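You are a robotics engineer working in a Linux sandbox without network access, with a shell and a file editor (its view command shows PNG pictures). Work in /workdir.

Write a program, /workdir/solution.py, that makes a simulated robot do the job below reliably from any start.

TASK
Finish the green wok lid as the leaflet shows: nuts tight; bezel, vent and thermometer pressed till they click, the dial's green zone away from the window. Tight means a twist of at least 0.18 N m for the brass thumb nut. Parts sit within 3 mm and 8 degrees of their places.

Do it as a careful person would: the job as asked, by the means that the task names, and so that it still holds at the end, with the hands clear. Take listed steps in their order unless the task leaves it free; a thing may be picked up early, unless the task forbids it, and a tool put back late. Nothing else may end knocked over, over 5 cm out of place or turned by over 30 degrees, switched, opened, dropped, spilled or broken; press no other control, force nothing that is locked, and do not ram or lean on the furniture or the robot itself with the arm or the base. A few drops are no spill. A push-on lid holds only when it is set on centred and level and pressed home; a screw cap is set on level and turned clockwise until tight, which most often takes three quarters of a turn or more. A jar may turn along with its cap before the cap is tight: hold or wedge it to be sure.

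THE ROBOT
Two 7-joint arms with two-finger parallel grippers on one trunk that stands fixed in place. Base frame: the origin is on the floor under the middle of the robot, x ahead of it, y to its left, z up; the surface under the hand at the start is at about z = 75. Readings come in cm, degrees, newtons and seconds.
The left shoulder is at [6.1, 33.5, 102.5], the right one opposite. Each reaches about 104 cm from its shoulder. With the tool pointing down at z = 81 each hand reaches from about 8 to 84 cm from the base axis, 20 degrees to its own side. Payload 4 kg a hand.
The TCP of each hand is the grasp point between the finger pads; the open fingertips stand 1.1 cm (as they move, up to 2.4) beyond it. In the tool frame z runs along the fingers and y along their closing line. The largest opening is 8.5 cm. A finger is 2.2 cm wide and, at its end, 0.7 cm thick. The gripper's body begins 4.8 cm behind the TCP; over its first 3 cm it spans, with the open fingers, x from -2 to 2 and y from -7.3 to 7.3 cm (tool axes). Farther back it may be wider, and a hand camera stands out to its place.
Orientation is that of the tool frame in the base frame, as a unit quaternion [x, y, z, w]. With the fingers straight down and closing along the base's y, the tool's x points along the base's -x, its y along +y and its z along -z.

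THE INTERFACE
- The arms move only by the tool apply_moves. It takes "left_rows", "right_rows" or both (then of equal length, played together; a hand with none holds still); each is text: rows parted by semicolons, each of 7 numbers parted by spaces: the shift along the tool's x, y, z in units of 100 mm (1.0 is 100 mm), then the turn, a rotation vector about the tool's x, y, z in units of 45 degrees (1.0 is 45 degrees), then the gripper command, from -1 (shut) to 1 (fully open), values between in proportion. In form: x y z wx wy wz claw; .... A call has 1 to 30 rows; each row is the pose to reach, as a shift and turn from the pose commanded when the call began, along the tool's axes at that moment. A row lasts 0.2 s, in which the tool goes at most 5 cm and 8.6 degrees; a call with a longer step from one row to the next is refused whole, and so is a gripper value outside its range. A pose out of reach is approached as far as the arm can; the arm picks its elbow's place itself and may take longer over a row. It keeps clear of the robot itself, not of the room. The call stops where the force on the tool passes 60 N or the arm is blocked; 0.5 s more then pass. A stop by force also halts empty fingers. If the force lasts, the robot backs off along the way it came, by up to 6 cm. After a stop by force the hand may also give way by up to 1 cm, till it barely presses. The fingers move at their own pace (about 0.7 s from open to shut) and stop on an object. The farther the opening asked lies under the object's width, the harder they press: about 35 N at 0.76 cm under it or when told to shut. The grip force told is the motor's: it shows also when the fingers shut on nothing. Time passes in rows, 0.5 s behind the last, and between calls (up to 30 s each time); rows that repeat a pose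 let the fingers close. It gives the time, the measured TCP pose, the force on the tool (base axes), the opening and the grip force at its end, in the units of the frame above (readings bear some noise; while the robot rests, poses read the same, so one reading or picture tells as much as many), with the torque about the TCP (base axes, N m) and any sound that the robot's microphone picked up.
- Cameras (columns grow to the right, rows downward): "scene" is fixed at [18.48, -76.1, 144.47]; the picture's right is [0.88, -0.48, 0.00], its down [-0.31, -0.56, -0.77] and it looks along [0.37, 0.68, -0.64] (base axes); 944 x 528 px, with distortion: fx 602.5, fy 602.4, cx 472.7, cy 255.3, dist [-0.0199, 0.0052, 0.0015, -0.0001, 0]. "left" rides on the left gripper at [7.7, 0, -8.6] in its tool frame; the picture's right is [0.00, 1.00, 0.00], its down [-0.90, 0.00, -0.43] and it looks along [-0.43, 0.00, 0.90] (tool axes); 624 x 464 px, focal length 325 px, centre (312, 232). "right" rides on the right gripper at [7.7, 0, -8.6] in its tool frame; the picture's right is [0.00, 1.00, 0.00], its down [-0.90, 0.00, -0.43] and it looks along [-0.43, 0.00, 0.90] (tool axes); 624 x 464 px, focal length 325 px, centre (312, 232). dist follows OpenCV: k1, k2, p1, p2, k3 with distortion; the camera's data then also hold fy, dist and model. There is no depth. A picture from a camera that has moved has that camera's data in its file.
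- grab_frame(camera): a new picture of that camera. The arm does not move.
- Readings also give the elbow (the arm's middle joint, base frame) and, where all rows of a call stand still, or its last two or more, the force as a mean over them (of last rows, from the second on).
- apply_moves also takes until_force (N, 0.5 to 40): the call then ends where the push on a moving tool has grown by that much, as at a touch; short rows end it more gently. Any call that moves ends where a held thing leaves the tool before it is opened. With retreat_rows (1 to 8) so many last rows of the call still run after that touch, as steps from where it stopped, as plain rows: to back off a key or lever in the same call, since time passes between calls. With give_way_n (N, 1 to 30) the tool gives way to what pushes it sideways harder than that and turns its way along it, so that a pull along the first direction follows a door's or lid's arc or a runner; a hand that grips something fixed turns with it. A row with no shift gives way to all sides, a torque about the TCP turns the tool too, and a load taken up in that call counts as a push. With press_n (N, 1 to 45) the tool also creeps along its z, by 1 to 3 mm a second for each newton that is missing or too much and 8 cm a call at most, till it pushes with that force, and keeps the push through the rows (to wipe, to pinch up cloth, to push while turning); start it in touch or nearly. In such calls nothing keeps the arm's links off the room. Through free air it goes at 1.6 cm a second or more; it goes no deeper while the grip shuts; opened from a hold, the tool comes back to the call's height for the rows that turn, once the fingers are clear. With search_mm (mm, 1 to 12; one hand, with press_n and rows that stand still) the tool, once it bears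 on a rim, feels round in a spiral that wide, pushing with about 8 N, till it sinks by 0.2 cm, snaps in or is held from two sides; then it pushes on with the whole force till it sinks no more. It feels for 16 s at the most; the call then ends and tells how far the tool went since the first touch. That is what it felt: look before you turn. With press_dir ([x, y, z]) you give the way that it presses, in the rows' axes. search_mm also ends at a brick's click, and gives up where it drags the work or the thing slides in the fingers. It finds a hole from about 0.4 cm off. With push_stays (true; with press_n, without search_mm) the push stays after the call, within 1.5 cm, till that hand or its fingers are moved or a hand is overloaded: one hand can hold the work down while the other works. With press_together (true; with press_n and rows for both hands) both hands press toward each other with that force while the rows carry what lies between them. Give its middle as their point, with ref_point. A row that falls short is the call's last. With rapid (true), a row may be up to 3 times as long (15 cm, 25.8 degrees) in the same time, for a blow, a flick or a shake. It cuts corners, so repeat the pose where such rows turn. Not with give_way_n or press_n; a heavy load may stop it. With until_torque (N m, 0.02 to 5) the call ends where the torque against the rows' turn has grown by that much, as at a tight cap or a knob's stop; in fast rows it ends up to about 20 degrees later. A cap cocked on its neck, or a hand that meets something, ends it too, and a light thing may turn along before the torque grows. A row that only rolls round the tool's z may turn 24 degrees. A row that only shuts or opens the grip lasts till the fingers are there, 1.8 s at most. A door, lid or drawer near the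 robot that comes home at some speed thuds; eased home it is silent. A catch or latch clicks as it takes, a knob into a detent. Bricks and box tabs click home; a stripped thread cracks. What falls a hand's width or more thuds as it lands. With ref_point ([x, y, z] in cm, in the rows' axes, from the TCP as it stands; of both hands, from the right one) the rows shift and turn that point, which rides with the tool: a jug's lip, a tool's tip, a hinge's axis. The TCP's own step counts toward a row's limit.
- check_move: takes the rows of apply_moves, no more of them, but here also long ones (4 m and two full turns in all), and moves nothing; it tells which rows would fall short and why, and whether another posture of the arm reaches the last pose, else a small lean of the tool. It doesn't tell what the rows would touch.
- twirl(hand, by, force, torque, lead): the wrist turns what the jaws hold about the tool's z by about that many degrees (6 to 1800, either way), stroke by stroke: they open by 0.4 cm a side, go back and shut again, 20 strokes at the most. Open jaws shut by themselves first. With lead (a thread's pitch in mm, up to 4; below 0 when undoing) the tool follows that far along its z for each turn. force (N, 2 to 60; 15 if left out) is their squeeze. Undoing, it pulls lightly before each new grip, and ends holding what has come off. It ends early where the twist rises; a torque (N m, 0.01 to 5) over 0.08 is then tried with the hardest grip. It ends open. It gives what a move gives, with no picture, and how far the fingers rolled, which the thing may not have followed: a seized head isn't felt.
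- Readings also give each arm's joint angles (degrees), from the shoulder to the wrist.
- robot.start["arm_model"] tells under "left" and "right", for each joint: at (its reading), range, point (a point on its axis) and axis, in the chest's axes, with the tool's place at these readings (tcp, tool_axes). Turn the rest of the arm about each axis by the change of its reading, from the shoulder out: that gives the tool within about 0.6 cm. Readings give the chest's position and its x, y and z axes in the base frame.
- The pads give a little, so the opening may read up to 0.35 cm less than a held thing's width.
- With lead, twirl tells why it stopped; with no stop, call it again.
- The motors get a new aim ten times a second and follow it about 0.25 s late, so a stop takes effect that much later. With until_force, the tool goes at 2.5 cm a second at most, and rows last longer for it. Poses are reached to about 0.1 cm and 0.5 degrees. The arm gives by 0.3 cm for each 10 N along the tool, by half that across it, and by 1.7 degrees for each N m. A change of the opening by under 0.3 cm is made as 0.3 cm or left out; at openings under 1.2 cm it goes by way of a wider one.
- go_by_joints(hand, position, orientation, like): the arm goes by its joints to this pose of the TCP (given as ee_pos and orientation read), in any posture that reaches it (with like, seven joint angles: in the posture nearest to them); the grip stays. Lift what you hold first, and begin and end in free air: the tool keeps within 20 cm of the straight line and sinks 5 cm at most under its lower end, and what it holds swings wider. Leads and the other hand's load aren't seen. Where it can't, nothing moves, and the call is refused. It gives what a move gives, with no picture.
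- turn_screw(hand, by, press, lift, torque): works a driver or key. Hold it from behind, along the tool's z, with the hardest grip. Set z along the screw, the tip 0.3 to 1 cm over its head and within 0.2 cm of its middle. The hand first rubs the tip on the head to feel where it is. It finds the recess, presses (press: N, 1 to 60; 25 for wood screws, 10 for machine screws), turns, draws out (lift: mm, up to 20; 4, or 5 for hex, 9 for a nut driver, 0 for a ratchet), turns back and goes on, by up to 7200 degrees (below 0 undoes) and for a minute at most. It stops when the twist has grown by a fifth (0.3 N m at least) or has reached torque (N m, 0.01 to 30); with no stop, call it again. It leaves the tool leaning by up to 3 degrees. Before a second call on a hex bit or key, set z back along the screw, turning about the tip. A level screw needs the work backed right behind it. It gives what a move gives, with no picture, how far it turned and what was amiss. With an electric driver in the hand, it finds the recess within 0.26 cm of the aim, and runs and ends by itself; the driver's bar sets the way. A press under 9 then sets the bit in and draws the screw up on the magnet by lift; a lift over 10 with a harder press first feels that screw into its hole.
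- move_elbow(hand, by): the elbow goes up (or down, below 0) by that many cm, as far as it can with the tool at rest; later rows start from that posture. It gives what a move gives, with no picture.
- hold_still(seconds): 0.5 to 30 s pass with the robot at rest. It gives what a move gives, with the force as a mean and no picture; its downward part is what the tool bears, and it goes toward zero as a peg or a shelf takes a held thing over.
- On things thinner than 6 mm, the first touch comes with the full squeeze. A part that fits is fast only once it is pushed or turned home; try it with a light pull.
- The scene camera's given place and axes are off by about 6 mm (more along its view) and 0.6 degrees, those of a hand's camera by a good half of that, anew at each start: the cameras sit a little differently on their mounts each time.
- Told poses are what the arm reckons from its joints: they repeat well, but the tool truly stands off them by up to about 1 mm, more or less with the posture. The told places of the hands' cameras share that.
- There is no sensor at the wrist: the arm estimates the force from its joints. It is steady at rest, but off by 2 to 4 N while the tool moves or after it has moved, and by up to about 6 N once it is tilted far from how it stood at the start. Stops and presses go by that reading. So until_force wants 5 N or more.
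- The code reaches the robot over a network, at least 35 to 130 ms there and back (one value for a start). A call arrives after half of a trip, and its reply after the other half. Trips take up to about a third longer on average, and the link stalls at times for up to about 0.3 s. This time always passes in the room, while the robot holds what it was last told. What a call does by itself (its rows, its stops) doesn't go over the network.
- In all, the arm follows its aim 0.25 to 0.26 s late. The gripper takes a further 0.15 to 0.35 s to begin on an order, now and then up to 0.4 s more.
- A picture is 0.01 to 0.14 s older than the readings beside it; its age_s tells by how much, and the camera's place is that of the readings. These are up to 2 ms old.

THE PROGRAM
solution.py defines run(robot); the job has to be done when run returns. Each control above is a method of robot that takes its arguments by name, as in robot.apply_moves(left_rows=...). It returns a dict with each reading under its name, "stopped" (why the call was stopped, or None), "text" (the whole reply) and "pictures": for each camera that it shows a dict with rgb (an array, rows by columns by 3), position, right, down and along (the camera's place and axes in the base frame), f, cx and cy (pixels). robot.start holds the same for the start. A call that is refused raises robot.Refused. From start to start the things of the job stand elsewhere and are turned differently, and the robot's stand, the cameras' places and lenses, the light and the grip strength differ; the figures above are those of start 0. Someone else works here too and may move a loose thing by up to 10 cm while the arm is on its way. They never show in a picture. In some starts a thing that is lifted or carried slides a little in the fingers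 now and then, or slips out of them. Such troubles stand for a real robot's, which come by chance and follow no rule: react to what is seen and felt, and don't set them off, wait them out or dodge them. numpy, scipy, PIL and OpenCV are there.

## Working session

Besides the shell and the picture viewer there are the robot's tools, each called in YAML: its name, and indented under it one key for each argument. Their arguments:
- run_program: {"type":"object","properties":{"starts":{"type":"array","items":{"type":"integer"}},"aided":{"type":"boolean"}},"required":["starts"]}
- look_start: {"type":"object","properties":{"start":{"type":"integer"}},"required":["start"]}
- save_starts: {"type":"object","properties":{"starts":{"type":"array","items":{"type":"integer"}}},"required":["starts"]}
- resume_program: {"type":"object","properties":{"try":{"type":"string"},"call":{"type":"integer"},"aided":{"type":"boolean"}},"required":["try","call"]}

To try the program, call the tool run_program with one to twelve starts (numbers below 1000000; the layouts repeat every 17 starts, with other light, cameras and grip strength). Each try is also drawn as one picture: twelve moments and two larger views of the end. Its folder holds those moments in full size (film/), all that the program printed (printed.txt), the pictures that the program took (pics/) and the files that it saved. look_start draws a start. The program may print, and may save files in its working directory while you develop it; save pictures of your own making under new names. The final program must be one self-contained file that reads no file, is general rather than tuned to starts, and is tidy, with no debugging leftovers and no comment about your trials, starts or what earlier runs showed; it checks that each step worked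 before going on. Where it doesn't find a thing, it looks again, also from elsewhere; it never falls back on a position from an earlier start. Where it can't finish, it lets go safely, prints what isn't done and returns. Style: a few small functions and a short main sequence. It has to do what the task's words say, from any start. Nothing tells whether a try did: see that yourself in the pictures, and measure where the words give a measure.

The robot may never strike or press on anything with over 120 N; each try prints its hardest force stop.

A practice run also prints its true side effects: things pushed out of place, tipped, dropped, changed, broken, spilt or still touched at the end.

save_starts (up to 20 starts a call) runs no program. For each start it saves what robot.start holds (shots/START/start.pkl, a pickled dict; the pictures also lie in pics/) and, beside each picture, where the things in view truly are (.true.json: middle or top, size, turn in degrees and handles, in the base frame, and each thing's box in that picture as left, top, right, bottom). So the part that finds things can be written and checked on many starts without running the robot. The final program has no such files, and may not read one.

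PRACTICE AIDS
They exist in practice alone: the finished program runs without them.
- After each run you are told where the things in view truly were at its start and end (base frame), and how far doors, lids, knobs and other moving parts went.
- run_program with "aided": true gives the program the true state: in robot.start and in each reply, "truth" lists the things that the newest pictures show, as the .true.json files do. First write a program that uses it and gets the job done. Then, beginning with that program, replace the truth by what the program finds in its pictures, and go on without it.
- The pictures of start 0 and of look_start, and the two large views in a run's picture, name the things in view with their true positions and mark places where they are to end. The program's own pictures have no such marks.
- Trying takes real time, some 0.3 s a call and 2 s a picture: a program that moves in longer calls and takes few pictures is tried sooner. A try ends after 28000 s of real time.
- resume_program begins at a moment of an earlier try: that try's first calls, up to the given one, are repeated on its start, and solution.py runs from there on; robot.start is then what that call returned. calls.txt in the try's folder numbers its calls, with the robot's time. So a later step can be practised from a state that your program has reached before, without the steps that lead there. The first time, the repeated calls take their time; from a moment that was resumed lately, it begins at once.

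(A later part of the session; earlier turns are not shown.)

```bash
cd /workdir; cat src/a_geom.py src/b_shapes.py
```

```text
"""Assembles the green wok lid in the order of its leaflet.

Parts are found by colour and then measured by fitting their outlines to the hand cameras' pictures. Each one is
gripped, measured again in the fingers, set on its place by sight and feel, and checked before the next is fetched.
Lengths are in cm, angles in degrees, poses are 4 x 4 matrices in the base frame.
"""
import functools
import itertools
from dataclasses import dataclass, replace

import cv2
import numpy as np
from scipy.spatial.transform import Rotation

UP = np.array([0.0, 0.0, 1.0])
TABLE = 75.0


class Setback(Exception):
    """A step did not work out; it may be tried again."""


# ---------------------------------------------------------------- geometry

def turn(axis, degrees):
    return Rotation.from_rotvec(np.radians(degrees) * unit(np.asarray(axis, float))).as_matrix()


def pose(position=(0, 0, 0), axes=None):
    result = np.eye(4)
    result[:3, 3] = position
    if axes is not None:
        result[:3, :3] = axes
    return result


def shifted(start, by):
    return pose(by) @ start


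def inverse(transform):
    return np.linalg.inv(transform)


def apply(transform, points):
    return np.asarray(points, float) @ transform[:3, :3].T + transform[:3, 3]


def unit(vectors):
    return vectors / np.maximum(np.linalg.norm(vectors, axis=-1, keepdims=True), 1e-9)


def angle_between(a, b):
    return np.degrees(np.arccos(np.clip(np.sum(unit(a) * unit(b), axis=-1), -1, 1)))


def tilt(transform):
    return angle_between(transform[..., :3, 2], UP)


def heading(vector):
    return np.degrees(np.arctan2(vector[1], vector[0]))


def wrapped(degrees):
    return (degrees + 180) % 360 - 180


def distance(a, b):
    """Level distance between two poses."""
    return np.linalg.norm(a[:2, 3] - b[:2, 3])


def levelled(transform):
    """The pose with its z turned straight up by the shortest way."""
    axis = transform[:3, 2]
    hinge = np.cross(axis, UP) if np.hypot(*axis[:2]) > 1e-6 else transform[:3, 0]
    return pose(transform[:3, 3], turn(hinge, angle_between(axis, UP)) @ transform[:3, :3])


def tool_axes(yaw, pitch=0.0):
    """Fingers down; yaw 180 has the camera ahead, and a positive pitch leans the fingertips toward the camera."""
    return turn(UP, yaw) @ np.diag([-1.0, 1.0, -1.0]) @ turn([0, 1, 0], pitch)


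def tool_yaw(tool):
    return heading(tool[:3, 1]) - 90


# ---------------------------------------------------------------- shapes

def ring_edges(centre, radius, count, contrast=0):
    """Rows of point, tangent and contrast (1: brighter inside, -1: darker inside, 0: either) round a level circle."""
    a = np.linspace(0, 2 * np.pi, count, endpoint=False)
    out = np.c_[np.cos(a), np.sin(a), np.zeros(count)]
    return np.c_[centre + radius * out, np.cross(UP, out), np.full(count, contrast)]


def line_edges(a, b, count, contrast=0):
    return np.c_[np.linspace(a, b, count), np.tile(np.subtract(b, a), (count, 1)), np.full(count, contrast)]


def moved_edges(transform, edges):
    return np.c_[apply(transform, edges[:, :3]), edges[:, 3:6] @ transform[:3, :3].T, edges[:, 6]]


class Solid:
    """A profile of (radius, height) points swept round the z axis, or round a rectangular core for a long part."""
    CELL = 0.02

    def __init__(self, profile, core=(0, 0), marks=None, crisp=True):
        self.profile, self.core, self.crisp = np.array(profile, float), np.array(core, float), crisp
        self.marks = np.zeros((0, 7)) if marks is None else marks
        self.radius, self.height = self.profile.max(axis=0)
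        self.span = np.linalg.norm(self.core) + self.radius
        self.members = [(self, np.zeros(3))]
        self.long = bool(self.core.any())
        self.sides = np.roll(self.profile, -1, axis=0) - self.profile
        self.normals = unit(self.sides[:, ::-1] * [1, -1])
        self.section = np.zeros((int(self.height / self.CELL) + 3, int(self.radius / self.CELL) + 3), np.uint8)
        cv2.fillPoly(self.section, [np.round(self.profile / self.CELL + [0, 1]).astype(np.int32)], 1)
        self.out = ring_edges(0, 1, int(np.clip(20 * self.radius, 16, 80)))[:, :3]
        self.spine = np.sign(np.round(self.out, 6)) * np.append(self.core, 0)
        for out in (1, 0, 0), (0, 1, 0), (-1, 0, 0), (0, -1, 0):
            flank = np.cross(UP, out) * np.append(self.core, 0)
            flank = np.linspace(-flank, flank, int(3 * np.linalg.norm(flank)) + 2)[1:-1] + out * np.append(self.core, 0)
            self.spine, self.out = np.vstack([self.spine, flank]), np.vstack([self.out, np.tile(out, (len(flank), 1))])
        self.rings = self.spine + self.profile[:, :1, None] * self.out + self.profile[:, 1:, None] * UP
        self.points = self.rings.reshape(-1, 3)
        self.middle = UP * self.CELL * np.average(np.arange(len(self.section)) - 1, weights=self.section.sum(axis=1))

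    def contains(self, points):
        radius = np.linalg.norm(np.maximum(np.abs(points[..., :2]) - self.core, 0), axis=-1)
        rows = np.clip(np.round(points[..., 2] / self.CELL + 1), 0, self.section.shape[0] - 1).astype(int)
        columns = np.minimum(np.round(radius / self.CELL), self.section.shape[1] - 1).astype(int)
        return self.section[rows, columns] > 0

    def hides(self, points, eye):
        rays = unit(eye - points) + 1e-9
        half = self.core + self.radius
        near, far = np.sort([(np.r_[-half, 0] - points) / rays, (np.r_[half, self.height] - points) / rays], axis=0)
        enter, leave = np.maximum(near.max(axis=1), 0.07), far.min(axis=1)
        hidden = enter < leave
        steps = enter[hidden, None] + (leave - enter)[hidden, None] * np.linspace(0, 1, 24) ** 1.5
        hidden[hidden] = self.contains(points[hidden, None] + rays[hidden, None] * steps[..., None]).any(axis=1)
        return hidden

    def edges(self, eye):
        """The creases, outlines and marks that are seen from a point."""
        if not self.crisp:
            return self.marks
        faces = self.normals[:, :1, None] * self.out + self.normals[:, 1:, None] * UP
        before = np.roll(faces, 1, axis=0)
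        seen, seen_before = [np.sum(f * (eye - self.rings), axis=2) > 0 for f in (faces, before)]
        crease = np.sum(faces * before, axis=2) < 0.88
        keep = ((seen != seen_before) | (seen & crease)) & (self.profile[:, :1] > 0)
        tangents = np.broadcast_to(np.cross(UP, self.out), self.rings.shape)
        found = [np.c_[self.rings[keep], tangents[keep], unit(faces + before)[keep]]]
        for corner, side, (out, up) in zip(self.profile, self.sides, self.normals):
            graze = (out * corner[0] - up * (eye[2] - corner[1])) / max(out * np.hypot(*eye[:2]), 1e-9)
            if abs(graze) < 0.97 and out > 0 and np.hypot(*side) > 0.2 and not self.long:
                along = corner + np.linspace(0.1, 0.9, int(np.hypot(*side) * 4) + 1)[:, None] * side
                for a in np.radians(heading(eye)) + np.array([1, -1]) * np.arccos(graze):
                    plane = np.array([[np.cos(a), np.sin(a), 0], UP])
                    found.append(np.c_[along @ plane, np.tile(np.r_[side @ plane, [out, up] @ plane], (len(along), 1))])
        found = np.vstack(found)
        found = found[~self.hides(found[:, :3] + 0.04 * found[:, 6:], eye)]
        marks = self.marks if eye[2] > self.height else self.marks[:0]
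        return np.vstack([np.c_[found[:, :6], np.zeros(len(found))], marks])


class Group:
    """Solids that stand together, each as a pair of shape and place."""

    def __init__(self, *members):
        self.members = [(solid, np.array(at, float)) for solid, at in members]

    def hides(self, points, eye):
        return np.any([solid.hides(points - at, eye - at) for solid, at in self.members], axis=0)

    def edges(self, eye):
        found = [moved_edges(pose(at), solid.edges(eye - at)) for solid, at in self.members]
        owner = np.repeat(np.arange(len(found)), [len(edges) for edges in found])
        found = np.vstack(found)
        hidden = [solid.hides(found[:, :3] + 0.03 * UP - at, eye - at) & (owner != index)
                  for index, (solid, at) in enumerate(self.members)]
        return found[~np.any(hidden, axis=0)]


def block(length, width, height, corner=0.02):
    return Solid([(0, 0), (corner, 0), (corner, height), (0, height)], (length / 2 - corner, width / 2 - corner))


def tube(inner, outer, height):
    return Solid([(inner, 0), (outer, 0), (outer, height), (inner, height)])


def stud_holes(radius, height):
    return np.vstack([ring_edges([x, 0, height], radius, 24, -1) for x in (-STUD_X, STUD_X)])


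def dial_marks(height):
    """The hub and the outlines of the three zones; the green one lies toward +y."""
    arcs = np.vstack([ring_edges([0, 0, height], 1.02, 48, 1), ring_edges([0, 0, height], 1.51, 60, -1)])
    arcs = arcs[arcs[:, 1] > -0.45 * np.hypot(arcs[:, 0], arcs[:, 1])]
    border = line_edges((1.1, 0, height), (1.43, 0, height), 5)
    borders = [moved_edges(pose(axes=turn(UP, angle)), border) for angle in (-30, 50, 130, 210)]
    return np.vstack([arcs, ring_edges([0, 0, height], 0.2, 12, -1), *borders])


STUD_X, LID_TOP, STUD_TOP, STAND_TOP = 5.2, 4.5, 11.0, 1.2
WINDOW, VENT, DIAL_HOLE, STUDS = (0, -5.6), (-4, 5.8), (3.6, 5.6), [(-STUD_X, 0), (STUD_X, 0)]
DOME = Solid([(0, 0), (13.85, 0), (13.85, 0.4), (13.1, 0.5), (12.6, 2.2), (11.3, 3.7), (9.5, 4.5), (0, 4.5)], crisp=False,
             marks=np.vstack([ring_edges([0, 0, LID_TOP], 9.5, 90), ring_edges([*VENT, LID_TOP], 0.8, 28, -1),
                              ring_edges([*DIAL_HOLE, LID_TOP], 0.35, 16, -1), ring_edges([*WINDOW, LID_TOP], 1.78, 36)]))
STUD = Solid([(0, 0), (0.3, 0), (0.3, 6.38), (0.2, 6.5), (0, 6.5)])
SHAPES = {
    'lid': Group((DOME, (0, 0, 0)), (tube(2.48, 2.66, 0.7), (*WINDOW, LID_TOP)), *[(STUD, (*at, LID_TOP)) for at in STUDS]),
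    'board': Group((block(23, 14.9, 0.8), (0, 0, 0)), (block(13.9, 2.2, 1), (-3.47, 3.8, 0.8)),
                   (tube(0.42, 0.8, 1.1), (0.52, -3.95, 0.8)), (tube(0.42, 0.8, 2.4), (7.55, -3.8, 0.8))),
    'stand': Group(*[(block(1.6, 5.6, STAND_TOP), (x, 0, -STAND_TOP)) for x in (-3, 3)]),
    'leaflet': Group((block(4, 42.5, 0.1), (0, 0, 0)),
                     *[(block(1.5, 43, 1.75 * (x + 1.5)), (x - 1.3, 0, 0)) for x in np.arange(0, 16, 1.5)]),
    'seal': Solid([(1.8, 0), (2.22, 0), (2.3, 0.08), (2.3, 0.42), (2.22, 0.5), (1.8, 0.5)]),
    'pane': Solid([(0, 0), (2.28, 0), (2.28, 0.47), (0, 0.47)]),
    'bezel': Solid([(2.68, 0), (3, 0), (3, 1), (2.8, 1.2), (1.85, 1.2), (1.85, 0.9), (2.68, 0.9)]),
    'thermometer': Solid([(0, 0), (0.1, 0), (0.3, 0.4), (0.3, 2.4), (2, 2.4), (1.98, 3.53), (1.8, 3.6), (0, 3.6)],
                         marks=dial_marks(3.6)),
    'grommet': Solid([(0.38, 0), (0.65, 0), (0.78, 0.15), (0.78, 0.6), (1.17, 0.6), (1.17, 1.5), (0.48, 1.5), (0.38, 1.4)]),
    'valve': Solid([(0, 0), (0.23, 0), (0.33, 0.12), (0.33, 0.8), (1.16, 0.8), (1.16, 1.66), (0.8, 1.9), (0, 2)]),
    'washer': Solid([(0.33, 0.1), (0.42, 0), (1.22, 0), (1.22, 0.8), (0.42, 0.8), (0.33, 0.7)]),
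    'shield': Solid([(0, 0), (1.4, 0), (1.4, 0.3), (0, 0.3)], (5.6, 0.3), stud_holes(0.36, 0.3)),
    'post': Solid([(0.33, 0), (1.35, 0), (1.35, 0.5), (0.9, 1.05), (0.9, 2.8), (0.44, 2.8), (0.33, 2.7)]),
    'bar': Solid([(0, 0), (1.3, 0), (1.3, 1.6), (0, 1.6)], (5.6, 0.1), stud_holes(0.36, 1.6)),
    'nut': Solid([(0.32, 0), (0.9, 0), (0.9, 0.34), (1.25, 0.34), (1.25, 1.34), (0.32, 1.34)]),
}


@dataclass(eq=False)
class Thing:
    """Something on the table, with how well the pictures bear it out."""
    name: str
    where: np.ndarray
    score: float = 0.0
    shape: object = None
    sure: bool = False

    def __post_init__(self):
        self.shape = self.shape or SHAPES[self.name]

    @property
    def middle(self):
        return apply(self.where, self.shape.middle)

    def covers(self, point):
        x, y, z = np.abs(np.r_[(point - self.middle)[:2], 0] @ self.where[:3, :3])
        return np.linalg.norm(np.maximum([x, y] - self.shape.core, 0)) < self.shape.radius and z < self.shape.height


@dataclass
class Kind:
    """How a part is told and handled."""
    colour: str
    grip_height: float        # the middle of the band that the fingers take
    rests: tuple = (0,)       # the tilts at which it can lie
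    drop: float = 0.0         # it may be let go this far above its place
    locks: bool = False       # it has to click or be screwed tight
    lean: float = 30.0        # the most that the tool may lean as it sets the part
    wall: float = 0.0         # a soft ring is taken by its wall, which holds the fingers this far apart


KINDS = {
    'seal': Kind('orange', 0.25, drop=0.8, wall=0.85),
    'pane': Kind('glass', 0.25, drop=0.5),
    'bezel': Kind('white', 0.5, (0, 180), locks=True),
    'thermometer': Kind('dial', 2.95, (0, 52, 90, 180), locks=True, lean=55),
    'grommet': Kind('black', 1.05, (0, 47, 90, 180), locks=True, lean=55),
    'valve': Kind('red', 1.22, (0, 40, 90, 180), locks=True, lean=55),
    'washer': Kind('white', 0.4, (0, 90), drop=0.8),
    'shield': Kind('white', 0.15, drop=1.2),
    'post': Kind('black', 2.1, (0, 100, 180), drop=0.5),
    'bar': Kind('beech', 0.8, (0, 90), drop=0.5),
    'nut': Kind('brass', 0.8, (0, 90, 180), locks=True, lean=0),
}


@dataclass(eq=False)
class Step:
    """A part's place on the lid, and the height at which it first meets what receives it."""
    name: str
    spot: tuple
    seat: float
    entry: float

    @property
    def depth(self):
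        return self.entry - self.seat

    def on(self, lid):
        return lid.where @ pose([*self.spot, self.seat])


STEPS = [Step('seal', WINDOW, 4.5, 5.2), Step('pane', WINDOW, 5.0, 5.2), Step('bezel', WINDOW, 4.6, 5.2),
         Step('thermometer', DIAL_HOLE, 2.1, 4.5), Step('grommet', VENT, 3.9, 4.5), Step('valve', VENT, 4.6, 5.4),
         *[Step('washer', stud, 4.5, STUD_TOP) for stud in STUDS], Step('shield', (0, 0), 5.3, STUD_TOP),
         *[Step('post', stud, 5.6, STUD_TOP) for stud in STUDS], Step('bar', (0, 0), 8.4, STUD_TOP),
         *[Step('nut', stud, 10.0, STUD_TOP) for stud in STUDS]]
```

```bash
cd /workdir; cat src/i_work.py
```

```text
# ---------------------------------------------------------------- taking a part

def sighted(bench, arm, part):
    """The part, measured once more from where the hand is."""
    others = bench.things(but=part)
    near = Surroundings(part.name, part.middle, [arm.look()], others)
    fits = [refined(where, near, others, loose=3 < tilt(where) < 177) for where in (part.where, near.match(part.where).where)]
    seen = max(fits, key=lambda found: found.score)
    note('sighted %.2f' % seen.score, seen.where[:3, 3] - part.where[:3, 3], fmt(seen.where))  #D
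    if seen.score < RECOGNISED or distance(seen.where, part.where) > 1:
        raise Setback(f'the {part.name} is not where it was')
    return seen


def inspect_load(arm):
    """Measures how the part sits in the fingers, where it may have slid or tipped. Gives the picture."""
    load, view = arm.load, arm.look()
    axis = view.tool[:3, :3] @ load.held[:3, 2]
    across = unit(np.cross(view.tool[:3, 1], axis))
    roll = 4 if load.shape.long or KINDS[load.name].wall else 0.5
    slack = [0.25, 0.03, 0.12, roll, 3, 4 if load.name == 'thermometer' else 0.3]
    tips, view.held, fits = pose([0, 0, fingertip(load.width) - 0.4]), [], []
    for x, z, pitch in itertools.product((0, -0.4, 0.4), (0, 0.4), (0, -12, 12)):
        guess = view.tool @ tips @ pose([x, 0, z], turn([0, 1, 0], pitch)) @ inverse(tips) @ load.held
        where, met = fit(load.shape, guess, [view], slack, (5, 4, 3, 2, 2), np.c_[across, np.cross(axis, across), axis])
        fits.append(Thing(load.name, where, met + 0.05 * (not fits)))
    view.held = [max(fits, key=lambda part: part.score)]
    old = load.held  #D
    load.held = inverse(view.tool) @ view.held[0].where
    note('held', load.name, 'met %.2f' % (fits[0].score - .05), 'best %d %.2f' % (fits.index(view.held[0]), max(f.score for f in fits[1:])), 'moved', load.held[:3, 3] - old[:3, 3], Rotation.from_matrix(load.held[:3, :3] @ old[:3, :3].T).as_rotvec(degrees=True), 'w', arm.opening)  #D
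    return view


def pick(bench, plan):
    arm, load = plan.arm, plan.load
    arm.width = load.width + CLEARANCE
    bench.go(arm, shifted(plan.pick, 4.5 * UP))
    part = sighted(bench, arm, plan.part)
    tool = part.where @ inverse(load.held)
    if angle_between(tool[:3, 1], plan.pick[:3, 1]) > 15:
        raise Setback(f'the {part.name} has been turned')
    arm.settle(shifted(tool, 2 * UP))
    arm.lower(arm.tool[2, 3] - tool[2, 3])
    if arm.tool[2, 3] > tool[2, 3] + 0.4:
        raise Setback(f'something is in the way of the {part.name}')
    arm.open_to(load.width - SQUEEZE)
    if abs(arm.opening - load.width) > 0.5:
        arm.open_to(max(arm.opening, load.width) + CLEARANCE)
        raise Setback(f'the fingers did not get the {part.name}')
    load.held[[0, 2], 3] = (inverse(arm.tool) @ part.where)[[0, 2], 3]
    arm.load = load
    bench.parts.remove(plan.part)
    arm.rise(4)
    inspect_load(arm)


def plan_fetch(bench, step):
    """The easiest way to take one of the parts that a step needs, straight to the lid if that can be done."""
    parts = [part for part in bench.parts if part.name == step.name]
    plans = []
    for part in parts:
        relief = bench.relief(but=part)
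        ways = (plan_move(bench.arms, relief, part, goal) for goal in goals(step, bench.lid, relief, tilt(part.where)))
        plan = next(filter(None, ways), None)
        if plan:
            plans.append(replace(plan, cost=plan.cost + 50 * (plan.goal.step is not step) + 100 * (part.score < SURE)))
    if not plans:
        raise Setback(f'the {step.name} cannot be taken' if parts else f'the {step.name} is not to be seen')
    return cheapest(plans)


def fetch(bench, step):
    plan = plan_fetch(bench, step)
    while not plan.part.sure:
        bench.scrutinise(plan.part)
        plan = plan_fetch(bench, step)
    note('===== fetch', step.name, plan.arm.side, 'cost %.1f' % plan.cost, 'from', fmt(plan.part.where), 'held', fmt(plan.load.held), 'leans %.0f %.0f' % (leans(plan.pick), leans(plan.place)))  #D
    pick(bench, plan)
    return plan.arm


# ---------------------------------------------------------------- setting it

def route(bench, arm, step):
    """Where the part in the fingers goes: onto the lid if it is held well for that, else onto the table."""
    relief, load = bench.relief(), arm.load
    options = [goal for goal in goals(step, bench.lid, relief, 360) if not goal.step or load.misses < 2]
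    options.append(replace(table_goal(load.name, 180 - tilt(load.held), relief), drop=1.5))
    plan = next(filter(None, (cheapest([plan_place(arm, relief, load, goal)]) for goal in options)), None)
    if not plan:
        raise Setback(f'there is no room for the {load.name}')
    note('route', 'seat' if plan.goal.step is step else 'hole' if plan.goal.step else 'table', 'cost %.1f drop %.2f lean %.0f' % (plan.cost, plan.drop, leans(plan.place)))  #D
    return plan


def release(arm):
    """Lets go and draws back far enough to see the part."""
    load, arm.load = arm.load, None
    part = Thing(load.name, arm.tool @ load.held, SURE)
    arm.open_to(load.width + CLEARANCE)
    return part


def set_down(bench, plan):
    arm, where = plan.arm, plan.place @ plan.load.held
    bench.go(arm, shifted(plan.place, (plan.drop + 3) * UP))
    inspect_load(arm)
    arm.settle(shifted(where @ inverse(arm.load.held), (plan.drop + 1) * UP))
    arm.lower(1.3, stride=0.15)
    bench.parts.append(release(arm))
    arm.rise(4)


def seating_pose(bench, plan):
    """The tool's pose that has the load on its seat, by the latest measurements of both."""
    held = plan.arm.load.held
    seat, planned = levelled(plan.goal.step.on(bench.lid)), levelled(plan.place @ held)
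    if plan.load.shape.long:
        seat = seat @ pose(axes=turn(UP, 180 * (seat[:3, 0] @ planned[:3, 0] < 0)))
    elif not plan.goal.keyed:
        seat[:3, :3] = planned[:3, :3]
    return seat @ inverse(held)


def line_up(bench, plan):
    """Brings the load to just above its place. Gives the tool's pose that seats it, or None if it has slid too far."""
    arm, step = plan.arm, plan.goal.step
    high = max(step.entry + 3.3, STUD_TOP + 1) - step.seat
    bench.go(arm, shifted(plan.place, high * UP) @ pose([0, 3 * plan.load.shape.long, 0]))
    for above in 1.4, 0.4:
        view = inspect_load(arm)
        if above > 1 or not plan.load.shape.long:
            bench.follow_lid([view])
        tool = seating_pose(bench, plan)
        if angle_between(tool[:3, 2], plan.place[:3, 2]) > 7 or not suits(arm.load, plan.goal):
            return None
        arm.settle(shifted(tool, (step.depth + above) * UP))
    return tool


def enter(plan, tool):
    """Lowers the load, and feels for the opening if it bears on the rim. Tells whether it went in."""
    arm, step = plan.arm, plan.goal.step

    def left():
        return arm.tool[2, 3] - tool[2, 3]

    arm.lower(left() - plan.drop + 0.2)
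    note('after lower: left %.2f' % left(), 'lateral', (arm.tool - tool)[:2, 3])  #D
    outside = max(plan.drop + 0.35, step.depth - 0.6)
    if left() > outside and step.name != 'nut':
        arm.play(np.array([arm.tool] * 5), press_n=10, search_mm=3, press_dir=(-UP @ arm.tool[:3, :3]).tolist())
        note('after search: left %.2f' % left(), 'lateral', (arm.tool - tool)[:2, 3])  #D
        if outside > left() > plan.drop + 0.2:
            arm.lower(left() - plan.drop + 0.2)
            note('after lower: left %.2f' % left())  #D
    return left() < max(outside, step.depth - 0.6, 1.4 * (step.name == 'nut'), 0.9)


def tighten(arm):
    """Screws down the nut between the fingers until the twist is reached."""
    for _ in range(6):
        stopped = arm.call('twirl', hand=arm.side, by=720, force=15, torque=TWIST, lead=1.0)
        arm.width = arm.opening
        if stopped:
            arm.fastened = 'torque' in stopped
            break


def insert(bench, plan, step):
    """Sets the load on the lid, and pushes or screws it home if that is its own place. Tells whether it is there."""
    arm, load = plan.arm, plan.load
    tool = line_up(bench, plan)
    if tool is None or not enter(plan, tool):
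        load.misses += 1
        arm.rise(3)
        return False
    if step.name == 'nut':
        arm.load = None
        tighten(arm)
    else:
        if KINDS[step.name].locks and plan.goal.step is step:
            arm.push(arm.tool[2, 3] - tool[2, 3], 26)
            note('after push: left %.2f' % (arm.tool - tool)[2, 3], arm.fastened)  #D
        release(arm)
    arm.rise(load.shape.height + 3)
    return True


# ---------------------------------------------------------------- making sure that it is home

TWIST = 0.25


def seen_in_place(bench, step, views):
    """The part as it shows on its seat, or above it and perhaps cocked."""
    bench.follow_lid(views, [Thing(step.name, step.on(bench.lid))])
    shape, seat, dial = SHAPES[step.name], step.on(bench.lid), step.name == 'thermometer'
    found = []
    for tips in [np.eye(3)], [turn(turn(UP, angle)[0], 11) for angle in range(0, 360, 45)]:
        for gap, tip in itertools.product(np.arange(0, step.depth + 0.4, 0.3), tips):
            pivot = min(step.depth, gap + shape.height / 2)
            where = seat @ pose(pivot * UP, tip) @ pose((gap - pivot) * UP)
            where, met = fit(shape, dial_turned(where, views) if dial else where, views,
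                             [0.06, 0.06, 0.15, 3, 3, 5 if dial else 0.3], others=[bench.lid])
            found.append(Thing(step.name, where, met - 0.02 * gap))
        part = max(found, key=lambda part: part.score)
        if part.score > 0.55:
            break
    colour = Surroundings(step.name, part.middle, views, [bench.lid]).match(part.where, 0).score
    note('in place? met %.2f colour %.2f' % (part.score, colour), fmt(inverse(seat) @ part.where), len(found), np.array([f.score for f in found[:8]]))  #D
    return replace(part, score=part.score + colour, sure=True)


def empty_hand_over(bench, step, gap, width, depth):
    """Brings an empty hand down over a part on the lid, its fingertips so deep below the part's top."""
    held = pose([0, 0, fingertip(width) + SHAPES[step.name].height - depth], tool_axes(0).T)
    goal, relief = replace(seat_goal(step, bench.lid), keyed=False), bench.relief()
    plans = [plan_place(arm, relief, Load(step.name, held, width), goal) for arm in bench.arms]
    plan = cheapest(replace(plan, cost=plan.cost + distance(plan.arm.tool, plan.place) / 10) for plan in plans)
    if not plan:
        raise Setback(f'the hand does not get at the {step.name}')
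    plan.arm.width = width
    bench.go(plan.arm, shifted(plan.place, (gap + depth + 3) * UP))
    plan.arm.settle(shifted(plan.place, (gap + depth + 0.5) * UP))
    return plan.arm


def drive_home(bench, step, gap, force):
    """Screws a nut down further, or pushes any other part with the fingertips. Gives a picture, and the gap it felt."""
    shape, felt = SHAPES[step.name], np.inf
    if step.name == 'nut':
        arm = empty_hand_over(bench, step, gap, 2 * shape.radius + CLEARANCE, 0.85)
        arm.lower(1.35)
        tighten(arm)
    else:
        arm = empty_hand_over(bench, step, gap, max(1.2, 2 * shape.radius - 2), 0)
        arm.push(gap + 0.5, force if KINDS[step.name].locks else force / 3)
        felt = arm.tool[2, 3] - fingertip(arm.opening) - shape.height - step.on(bench.lid)[2, 3]
        note('felt %.2f' % felt)  #D
    arm.rise(4)
    return arm.look(), felt


def secure(bench, step, views):
    """Checks a part on the lid and helps it home. Tells whether it is; a part that has to be set anew counts as loose."""
    felt = np.inf
    for force in 32, 42, None:
        part = seen_in_place(bench, step, views)
        if part.score < IN_PLACE[step.name]:
            raise Setback(f'the {step.name} is not on its place')
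        off = inverse(step.on(bench.lid)) @ part.where
        fastened = any(arm.fastened for arm in bench.arms)
        if (fastened or not KINDS[step.name].locks) and (abs(felt) < 0.25 or (off[2, 3] < 0.3 and tilt(off) < 6)):
            return True
        if not force or (step.name == 'thermometer' and not fastened and (abs(heading(off[:3, 0])) > 5 or tilt(off) > 6)):
            break
        *views, felt = drive_home(bench, step, max(off[2, 3], 0), force)
    bench.parts = [other for other in bench.parts if distance(other.where, part.where) > 1] + [part]
    return False


IN_PLACE = dict.fromkeys(KINDS, 0.5)


# ---------------------------------------------------------------- the job

MOST_MOVES = 12


def advance(bench, step):
    """Takes a step's part one move further. Tells whether it is home."""
    arm = bench.holder or fetch(bench, step)
    plan = route(bench, arm, step)
    if not plan.goal.step:
        set_down(bench, plan)
        return False
    return insert(bench, plan, step) and secure(bench, step, [arm.look()])


def take_stock(bench, step):
    """Looks at everything afresh. If the step's part is not on the table, tells whether it is home on the lid."""
    bench.park()
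    bench.survey()
    seat = step.on(bench.lid)
    loose = [part for part in bench.parts if part.name == step.name and part.score > SURE and distance(part.where, seat) > 0.4]
    if bench.holder or len(loose) >= bench.wanted.count(step.name):
        return False
    views = bench.views_of(apply(seat, SHAPES[step.name].middle))
    return seen_in_place(bench, step, views).score > IN_PLACE[step.name] and secure(bench, step, views)


def mount(bench, step):
    """Gets one part home, in as many moves as it takes. Tells whether it did."""
    move = advance if bench.lid else take_stock
    for arm in bench.arms:
        arm.fastened = False
    for _ in range(MOST_MOVES):
        try:
            if move(bench, step):
                bench.tick_off(step)
                note('DONE', step.name)  #D
                return True
            move = advance
        except Setback as setback:
            print(f'{step.name}: {setback}')
            note('SETBACK', step.name, setback)  #D
            move = take_stock
    return False


def give_up(bench, step):
    print('Not done:', ', '.join(bench.wanted))
    if bench.holder:
        bench.holder.load.misses = 2
        set_down(bench, route(bench, bench.holder, step))


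def run(robot):
    bench = Bench(robot)
    try:
        for arm in bench.arms:
            arm.unwind()
        for step in STEPS:
            if not mount(bench, step):
                give_up(bench, step)
                break
        bench.park()
    except Setback as setback:
        print(f'Stopped, as {setback}. Not done:', ', '.join(bench.wanted) or 'moving the hands clear')
```

```bash
cd /workdir; cat src/c_camera.py src/d_room.py src/e_arm.py
```

```text
# ---------------------------------------------------------------- the gripper and its camera

MOUNT = pose([7.7, 0, -8.6], turn([0, 1, 0], -25.5) @ turn(UP, 90))
PAD_LENGTH, PAD_HALF_WIDTH, FULL_OPENING = 3.74, 1.1, 8.5


def fingertip(opening):
    """How far the fingertips stand beyond the TCP."""
    return np.interp(opening, [0, 2.44, 3.44, 4.64, 6.04, 7.3, 8.52], [2.4, 2.39, 2.32, 2.17, 1.88, 1.54, 1.1])


def finger_thickness(behind_tip):
    return np.interp(behind_tip, [0.6, 1.5, 3.7, 4.6, 7.0], [0.7, 1.45, 1.9, 3.1, 4.0])


def pad_edges(opening):
    """The edges of the finger pads and of the bright strips on their flanks, in the tool frame."""
    x, y, tip = PAD_HALF_WIDTH, opening / 2, fingertip(opening)
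    inner, outer, root = y + 0.146, y + 0.66, tip - PAD_LENGTH
    one = np.vstack([line_edges((x, inner, tip - 0.6), (x, inner, root + 0.1), 14, 1),
                     line_edges((x, outer, root + 0.1), (x, outer, tip - 0.6), 14, 1),
                     line_edges((x, inner + 0.08, root), (x, outer - 0.08, root), 5, 1),
                     line_edges((-x, y, tip - 0.6), (-x, y, root + 0.3), 12),
                     line_edges((-0.55, y, tip), (0.55, y, tip), 6),
                     line_edges((0.88, y + 0.1, tip - 0.03), (0.88, outer - 0.1, tip - 0.03), 4)])
    return np.vstack([one, one * [1, -1, 1, 1, -1, 1, -1]])


class View:
    """A picture of a hand camera, with the pose of its tool, the opening of its fingers and what they hold."""

    def __init__(self, picture, tool, mount, opening, held=()):
        self.rgb = cv2.GaussianBlur(picture['rgb'].astype(np.float32), (0, 0), 0.6)
        self.focal, self.centre = picture['f'], np.array([picture['cx'], picture['cy']])
        self.tool, self.mount, self.opening, self.held = tool, mount, opening, held
        self.camera = tool @ mount
        self.eye, self.axes = self.camera[:3, 3], self.camera[:3, :3]

    def project(self, points):
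        local = (points - self.eye) @ self.axes
        return self.centre + self.focal * local[..., :2] / np.maximum(local[..., 2:], 0.1)

    def point_at(self, pixels, height):
        """Where the rays through these pixels reach a height."""
        flat = (np.asarray(pixels, float) - self.centre) / self.focal
        rays = flat @ self.axes[:, :2].T + self.axes[:, 2]
        return self.eye + rays * (height - self.eye[2]) / np.minimum(rays[..., 2:], -0.05)

    def shows(self, points):
        """Which points lie in the picture and are not behind a finger."""
        pixels = self.project(points)
        shown = np.all((pixels > 3) & (pixels < np.array(self.rgb.shape[1::-1]) - 4), axis=-1)
        eye = self.mount[:3, 3]
        rays = apply(inverse(self.tool), points[shown]) - eye
        planes = np.array([2.0, 1.5, 1.15, 0.6, 0, -0.6, -1.15])
        share = (planes - eye[0]) / np.minimum(rays[..., :1], -1e-6)
        behind_tip = fingertip(self.opening) - (eye[2] + share * rays[..., 2:])
        aside = np.abs(eye[1] + share * rays[..., 1:2]) - self.opening / 2
        blocked = (share < 1) & (behind_tip > np.where(planes > 1.2, PAD_LENGTH, -0.1))
        blocked &= (aside > np.where(share > 0.9, 0.15, -0.08)) & (aside < finger_thickness(behind_tip) + 0.1)
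        shown[shown] = ~blocked.any(axis=-1)
        return shown

    def tints(self):
        """How light, how red and how blue each pixel is, on log scales on which the table's wood is zero."""
        hue, saturation, value = cv2.split(cv2.cvtColor(self.rgb / 255, cv2.COLOR_RGB2HSV))
        wood = (abs(hue - 37) < 15) & (abs(saturation - 0.39) < 0.21) & (value > 0.3)
        table = np.median(self.rgb[wood], axis=0) if wood.mean() > 0.02 else np.float32([156, 134, 103])
        red, green, blue = cv2.split(np.log((self.rgb + 2) / (table + 2)))
        return cv2.merge([green, red - green, blue - green])

    def sample(self, image, pixels):
        pixels = pixels.astype(np.float32)
        return cv2.remap(image, pixels[..., 0], pixels[..., 1], cv2.INTER_CUBIC, borderMode=cv2.BORDER_REPLICATE)

    def trace(self, edges):
        """The pixels of edge points, and the edges' normals there."""
        pixels = self.project(edges[:, :3])
        along = unit(self.project(edges[:, :3] + 0.01 * unit(edges[:, 3:6])) - pixels)
        return pixels, along[:, ::-1] * [1, -1]

    def steps_across(self, edges, reach):
        """For each edge point the offset in pixels to the clearest step nearby, its strength, and the normal."""
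        pixels, normals = self.trace(edges)
        offsets = np.arange(-reach - 1, reach + 1.01, 0.5)
        colours = self.sample(self.rgb, pixels[:, None] + normals[:, None] * offsets[:, None])
        change, offsets = colours[:, 2:] - colours[:, :-2], offsets[1:-1]
        signed = np.maximum(0, 1.7 * edges[:, 6:] * change.mean(axis=2))
        strength = np.where(edges[:, 6:] == 0, np.linalg.norm(change, axis=2), signed)
        left, middle, right = strength[:, :-2], strength[:, 1:-1], strength[:, 2:]
        peaks = np.where((middle >= left) & (middle >= right), middle, 0)
        best = np.argmax(peaks * np.exp(-(offsets[1:-1] / reach) ** 2), axis=1)
        left, middle, right = (a[np.arange(len(best)), best] for a in (left, peaks, right))
        fine = np.clip(0.25 * (left - right) / np.minimum(left - 2 * middle + right, -1e-6), -0.5, 0.5)
        return offsets[1:-1][best] + fine, middle, normals


def unhidden(points, view, others):
    """Which points show in a view, past the other things."""
    seen = view.shows(points)
    for other in (*others, *view.held):
        back = inverse(other.where)
        seen[seen] = ~other.shape.hides(apply(back, points[seen] + 0.05 * UP), apply(back, view.eye))
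    return seen


def visible_edges(shape, where, view, others=()):
    edges = moved_edges(where, shape.edges(apply(inverse(where), view.eye)))
    return edges[unhidden(edges[:, :3], view, others)]


def fit(shape, guess, views, slack, reaches=(4, 3, 2, 2), basis=np.eye(3), start=None, others=()):
    """Lays a shape's edges on those of the pictures. Gives its pose and the share of its edges that were met.

    slack holds how far the pose may be off the guess: three shifts and three turns, along the basis' axes.
    """
    where = guess if start is None else start
    spread = np.kron(np.eye(2), basis) * np.r_[slack[:3], np.radians(slack[3:])]
    prior = np.linalg.inv(spread @ spread.T)
    met = 0.0
    for reach in reaches:
        pivot = where[:3, 3]
        gone = np.r_[pivot - guess[:3, 3], Rotation.from_matrix(where[:3, :3] @ guess[:3, :3].T).as_rotvec()]
        normal_matrix, pull, hits = prior.copy(), -prior @ gone, []
        for view in views:
            edges = visible_edges(shape, where, view, others)
            if len(edges) < 8:
                continue
            offsets, strength, normals = view.steps_across(edges, reach)
            local = (edges[:, :3] - view.eye) @ view.axes
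            depth = local[:, 2:]
            slope = np.c_[normals, -np.sum(normals * local[:, :2] / depth, axis=1)] * view.focal / depth @ view.axes.T
            jacobian = np.c_[slope, np.cross(edges[:, :3] - pivot, slope)]
            clear = strength ** 2 / (strength ** 2 + 12.0 ** 2)
            weights = clear / (1 + (offsets / (0.3 * reach)) ** 2)
            normal_matrix += jacobian.T @ (jacobian * weights[:, None])
            pull += jacobian.T @ (weights * offsets)
            hits.append(clear * np.exp(-offsets ** 2))
        if not hits:
            return where, 0.0
        step = np.linalg.solve(normal_matrix, pull)
        where = pose(pivot + step[:3], Rotation.from_rotvec(step[3:]).as_matrix() @ where[:3, :3])
        met = np.concatenate(hits).mean()
    return where, met


class Pads:
    def __init__(self, opening):
        self.lines = pad_edges(opening)

    def edges(self, eye):
        return self.lines


def calibrate(picture, opening):
    """How the camera really sits on the tool, from the fingers in its picture; and how well they were met."""
    view, pads = View(picture, pose(), MOUNT, opening), Pads(opening)
    view.shows = lambda points: np.ones(len(points), bool)
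    soft = cv2.GaussianBlur(view.rgb[..., 2], (0, 0), 1.5)
    shifts = np.array(list(itertools.product(np.arange(-1.3, 1.31, 0.1), repeat=3)))
    pixels, normals = view.project(pads.lines[:, :3] + shifts[:, None]), view.trace(pads.lines)[1]
    change = view.sample(soft, pixels + normals / 2) - view.sample(soft, pixels - normals / 2)
    score = np.minimum(np.where(pads.lines[:, 6] == 0, np.abs(change), pads.lines[:, 6] * change), 6).mean(axis=1)
    tool, met = fit(pads, pose(), [view], [0.5] * 3 + [0.3] * 3, (4, 3, 2, 2, 2), start=pose(shifts[score.argmax()]))
    return inverse(tool) @ MOUNT, met



# ---------------------------------------------------------------- room for the hand

def box_points(low, high, step):
    grid = np.stack(np.meshgrid(*[np.linspace(a, b, int((b - a) / step) + 2) for a, b in zip(low, high)]), -1)
    return grid[np.any((grid == low) | (grid == high), axis=-1)]


@functools.cache
def hand_points(opening):
    """Points all over the fingers, the gripper, the wrist and what is bolted to it, in the tool frame."""
    points = [box_points((-2.1, -6.4 - opening / 8, -7.8), (2.1, 6.4 + opening / 8, -4.7), 1.1),
              box_points((-6.8, -4.3, -14), (4.3, 4.3, -7.8), 1.6), box_points((-4.5, -4.5, -31), (4.5, 4.5, -14), 4),
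              box_points((4.3, -2.3, -13), (11.5, 2.3, -7.2), 1.6), box_points((4, -5, -18), (10, 5, -13), 4)]
    for behind in 0, 0.3, 0.6, 1, 1.5, 2.2, 3, 3.7, 4.6, 5.6, 6.6:
        across = np.linspace(-1, 1, 6) * (PAD_HALF_WIDTH if behind < 3.5 else 2)
        aside = opening / 2 + np.linspace(0, finger_thickness(behind), 3)
        points.append(list(itertools.product(across, [*aside, *-aside], [fingertip(opening) - behind])))
    return np.vstack(points)


class Relief:
    """How high things stand, on a grid over the table, once for each of four margins round them."""
    CELL, CORNER, SIZE = 0.1, np.array([10, -75]), np.array([1000, 1500])
    MARGINS = (0.15, 0.4, 0.8, 2.0)
    GAPS = np.array([0.1, 0.15, 0.2, 2.0])

    def __init__(self, things):
        patches = []
        for thing in things:
            for solid, at in thing.shape.members:
                rings = apply(thing.where, at + solid.rings)
                for band in np.concatenate([rings, np.roll(rings, 1, axis=0)], axis=1):
                    patches.append((band[:, 2].max(), cv2.convexHull(self.cells(band))))
        layers = [np.full(self.SIZE[::-1], TABLE, np.float32) for _ in self.MARGINS]
        for height, outline in sorted(patches, key=lambda patch: patch[0]):
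            for layer, margin in zip(layers, self.MARGINS if height > TABLE else ()):
                cv2.fillConvexPoly(layer, outline, height)
                cv2.polylines(layer, [outline], True, height, int(2 * margin / self.CELL))
        self.heights = np.dstack(layers)

    def cells(self, points):
        return np.clip(np.round((points[..., :2] - self.CORNER) / self.CELL), 0, self.SIZE - 1).astype(np.int32)

    def under(self, points):
        cells = self.cells(points)
        return self.heights[cells[..., 1], cells[..., 0]]

    def lift_needed(self, tools, points):
        """For each tool pose and margin, how much higher the tool would have to be for its points to be clear."""
        points = points @ tools[:, :3, :3].transpose(0, 2, 1) + tools[:, None, :3, 3]
        return (self.under(points) - points[..., 2:]).max(axis=1) + self.GAPS


# ---------------------------------------------------------------- the arms

UPPER_ARM, FOREARM, WRIST_TO_TCP = 42.1, 31.4, 30.95
EASY_REACH, FULL_REACH = 72.0, 73.2
STIFFNESS = 12.0    # newtons for each cm that the hand is held back
TRAVEL_HEIGHT = TABLE + STUD_TOP + 1.5


def between(start, goal, swing, stride=4.5):
    """Poses from one to the other, the tool swinging by so many degrees about the vertical."""
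    rest = Rotation.from_matrix(start[:3, :3].T @ turn(UP, -swing) @ goal[:3, :3]).as_rotvec()
    way = goal[:3, 3] - start[:3, 3]
    count = int(max(np.linalg.norm(way) / stride, np.hypot(swing, np.degrees(np.linalg.norm(rest))) / 7.5)) + 1
    return np.array([pose(start[:3, 3] + share * way,
                          turn(UP, share * swing) @ start[:3, :3] @ Rotation.from_rotvec(share * rest).as_matrix())
                     for share in np.arange(1, count + 1) / count])


class Arm:
    def __init__(self, robot, side):
        self.robot, self.side, self.readings = robot, side, robot.start
        self.sign = 1 if side == 'left' else -1
        chest = pose(robot.start['chest position'], np.transpose(robot.start['chest axes']))
        self.shoulder = apply(chest, robot.start['arm_model'][side]['point'][1])
        self.width = FULL_OPENING
        self.mount = calibrate(robot.start['pictures'][side], self.opening)[0]
        self.load, self.fastened = None, False

    def reading(self, name):
        return np.array(self.readings[f'{self.side}_{name}'], float)

    @property
    def tool(self):
        return pose(self.reading('ee_pos'), Rotation.from_quat(self.reading('orientation')).as_matrix())

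    @property
    def opening(self):
        return float(self.reading('opening'))

    def look(self):
        picture = self.robot.grab_frame(camera=self.side)['pictures'][self.side]
        held = [Thing(self.load.name, self.tool @ self.load.held)] if self.load else []
        return View(picture, self.tool, self.mount, self.opening, held)

    def to_wrist(self, tools):
        return tools[:, :3, 3] - WRIST_TO_TCP * tools[:, :3, 2] - self.shoulder

    def posture(self, tools):
        """With the elbow up: the wrist's distance, the upper arm's slope, the wrist's bend and the tool's roll."""
        wrist = self.to_wrist(tools)
        reach, along = np.linalg.norm(wrist, axis=1, keepdims=True), unit(wrist)
        foot = (UPPER_ARM ** 2 - FOREARM ** 2 + reach ** 2) / (2 * reach)
        elbow = foot * along + np.sqrt(np.maximum(UPPER_ARM ** 2 - foot ** 2, 0)) * unit(UP - along * along[:, 2:])
        hinge = np.cross(wrist - elbow, tools[:, :3, 2])
        roll = np.degrees(np.arctan2(np.sum(hinge * -tools[:, :3, 0], axis=1), np.sum(hinge * -tools[:, :3, 1], axis=1)))
        slope = angle_between(elbow, UP) * np.sign(np.sum(elbow[:, :2] * wrist[:, :2], axis=1))
        return reach[:, 0], slope, angle_between(wrist - elbow, tools[:, :3, 2]), roll

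    def strain(self, tools):
        """How awkward these poses are for the arm; infinite where it can't take them."""
        reach, slope, bend, roll = self.posture(tools)
        limits = [(reach, 69, FULL_REACH), (-reach, -38, -28), (-slope, -22, -6), (-bend, -35, -18), (bend, 100, 112),
                  (np.abs(roll), 100, 150)]
        shares = np.array([np.maximum(value - easy, 0) / (most - easy) for value, easy, most in limits])
        return np.where(shares.max(axis=0) > 1, np.inf, 4 * (shares ** 2).sum(axis=0))

    def within_reach(self, tools):
        """The poses, drawn toward the shoulder where they are too far from it."""
        wrist, tools = self.to_wrist(tools), tools.copy()
        excess = np.hypot(*wrist[:, :2].T) - np.sqrt(EASY_REACH ** 2 - wrist[:, 2] ** 2)
        tools[:, :2, 3] -= np.maximum(excess, 0)[:, None] * unit(wrist[:, :2])
        return tools

    def call(self, control, **arguments):
        """Runs a control, listens for a click, and tells why it stopped."""
        try:
            self.readings = getattr(self.robot, control)(**arguments)
        except self.robot.Refused as refusal:
            raise Setback(f'{control} was refused: {refusal}') from refusal
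        self.fastened |= 'snap' in self.readings['text']
        if self.load and self.opening < self.load.width - 0.55:
            name, self.load = self.load.name, None
            raise Setback(f'the {name} has left the fingers')
        return self.readings['stopped']

    def play(self, tools, **options):
        """Moves through up to 30 poses. Tells why it stopped."""
        steps = inverse(self.tool) @ tools
        rows = np.c_[steps[:, :3, 3] / 10, Rotation.from_matrix(steps[:, :3, :3]).as_rotvec(degrees=True) / 45,
                     np.full(len(steps), np.clip(2 * self.width / FULL_OPENING - 1, -1, 1))]
        text = ';'.join(' '.join(f'{value:.5f}' for value in row) for row in rows)
        return self.call('apply_moves', **{f'{self.side}_rows': text}, **options)

    def follow(self, tools):
        """Moves through poses in free air."""
        for leg in np.array_split(tools, len(tools) // 30 + 1):
            stopped = self.play(leg)
            if (not stopped or 'left the tool' in stopped) and 0.5 < np.linalg.norm((self.tool - leg[-1])[:3, 3]) < 5:
                stopped = self.play(between(self.tool, leg[-1], 0, 2))
            if stopped or np.linalg.norm((self.tool - leg[-1])[:3, 3]) > 1:
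                raise Setback(f'the {self.side} arm did not get through: {stopped or "it fell short"}')

    def settle(self, goal):
        """Goes to a pose nearby, and corrects what is left over."""
        for _ in range(3):
            self.follow(np.concatenate([between(self.tool, goal, 0, 1.5), [goal] * 2]))
            if distance(self.tool, goal) < 0.07:
                break

    def lower(self, by, force=7, stride=0.3):
        """Goes straight down until it has gone so far or touches. Tells whether it touched."""
        return bool(self.play(between(self.tool, shifted(self.tool, -by * UP), 0, max(stride, by / 29)), until_force=force))

    def push(self, by, force):
        """Pushes something down that may give by so much."""
        self.lower(by + 0.4 + force / STIFFNESS, force, 0.1)

    def rise(self, by):
        self.follow(self.within_reach(between(self.tool, shifted(self.tool, by * UP), 0, 2)))

    def open_to(self, width):
        self.width = np.clip(width, 0, FULL_OPENING)
        self.play(np.array([self.tool]))

    def swing_to(self, goal):
        """The way across to a pose, swinging to the side that keeps the wrist's roll within its range."""
        def final_roll(way):
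            rolls = np.r_[self.sign * self.reading('joint angles')[6], self.posture(way)[3]]
            return abs(np.unwrap(rolls, period=360)[-1])

        swing = wrapped(tool_yaw(goal) - tool_yaw(self.tool))
        ways = [between(self.tool, goal, angle, 4) for angle in (swing, swing - np.copysign(360, swing))]
        return ways[1] if final_roll(ways[0]) > 180 > final_roll(ways[1]) else ways[0]

    def travel(self, goal, relief):
        """Goes up as far as the things on the way ask for, across, and down to a pose."""
        start, way = self.tool, self.swing_to(goal)
        points = hand_points(round(max(self.width, self.opening), 1))
        if self.load:
            points = np.vstack([points, apply(self.load.held, self.load.shape.points)])
        lowest = (way[:, 2, :3] @ points.T).min(axis=1)
        clear = way[:, 2, 3] + relief.lift_needed(self.within_reach(way), points)[:, -1]
        way[:, 2, 3] = np.maximum(way[:, 2, 3], max(clear.max(), TRAVEL_HEIGHT - lowest.min()))
        top = shifted(start, max(way[0, 2, 3] - start[2, 3], 0) * UP)
        way = np.concatenate([between(start, top, 0, 3), way, between(way[-1], goal, 0, 3), [goal]])
        self.follow(self.within_reach(way))

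    @property
    def home(self):
        return pose([self.shoulder[0] + 38, self.shoulder[1] + 20 * self.sign, TABLE + 23], tool_axes(180 + 28 * self.sign))

    def park(self, relief):
        if distance(self.tool, self.home) > 3:
            self.travel(self.home, relief)

    def unwind(self):
        """Goes home by its joints, in the posture that the plans count on."""
        self.call('go_by_joints', hand=self.side, position=self.home[:3, 3].tolist(), like=[-28, 25, 0, 85, 0, 70, 0],
                  orientation=Rotation.from_matrix(self.home[:3, :3]).as_quat().tolist())
```

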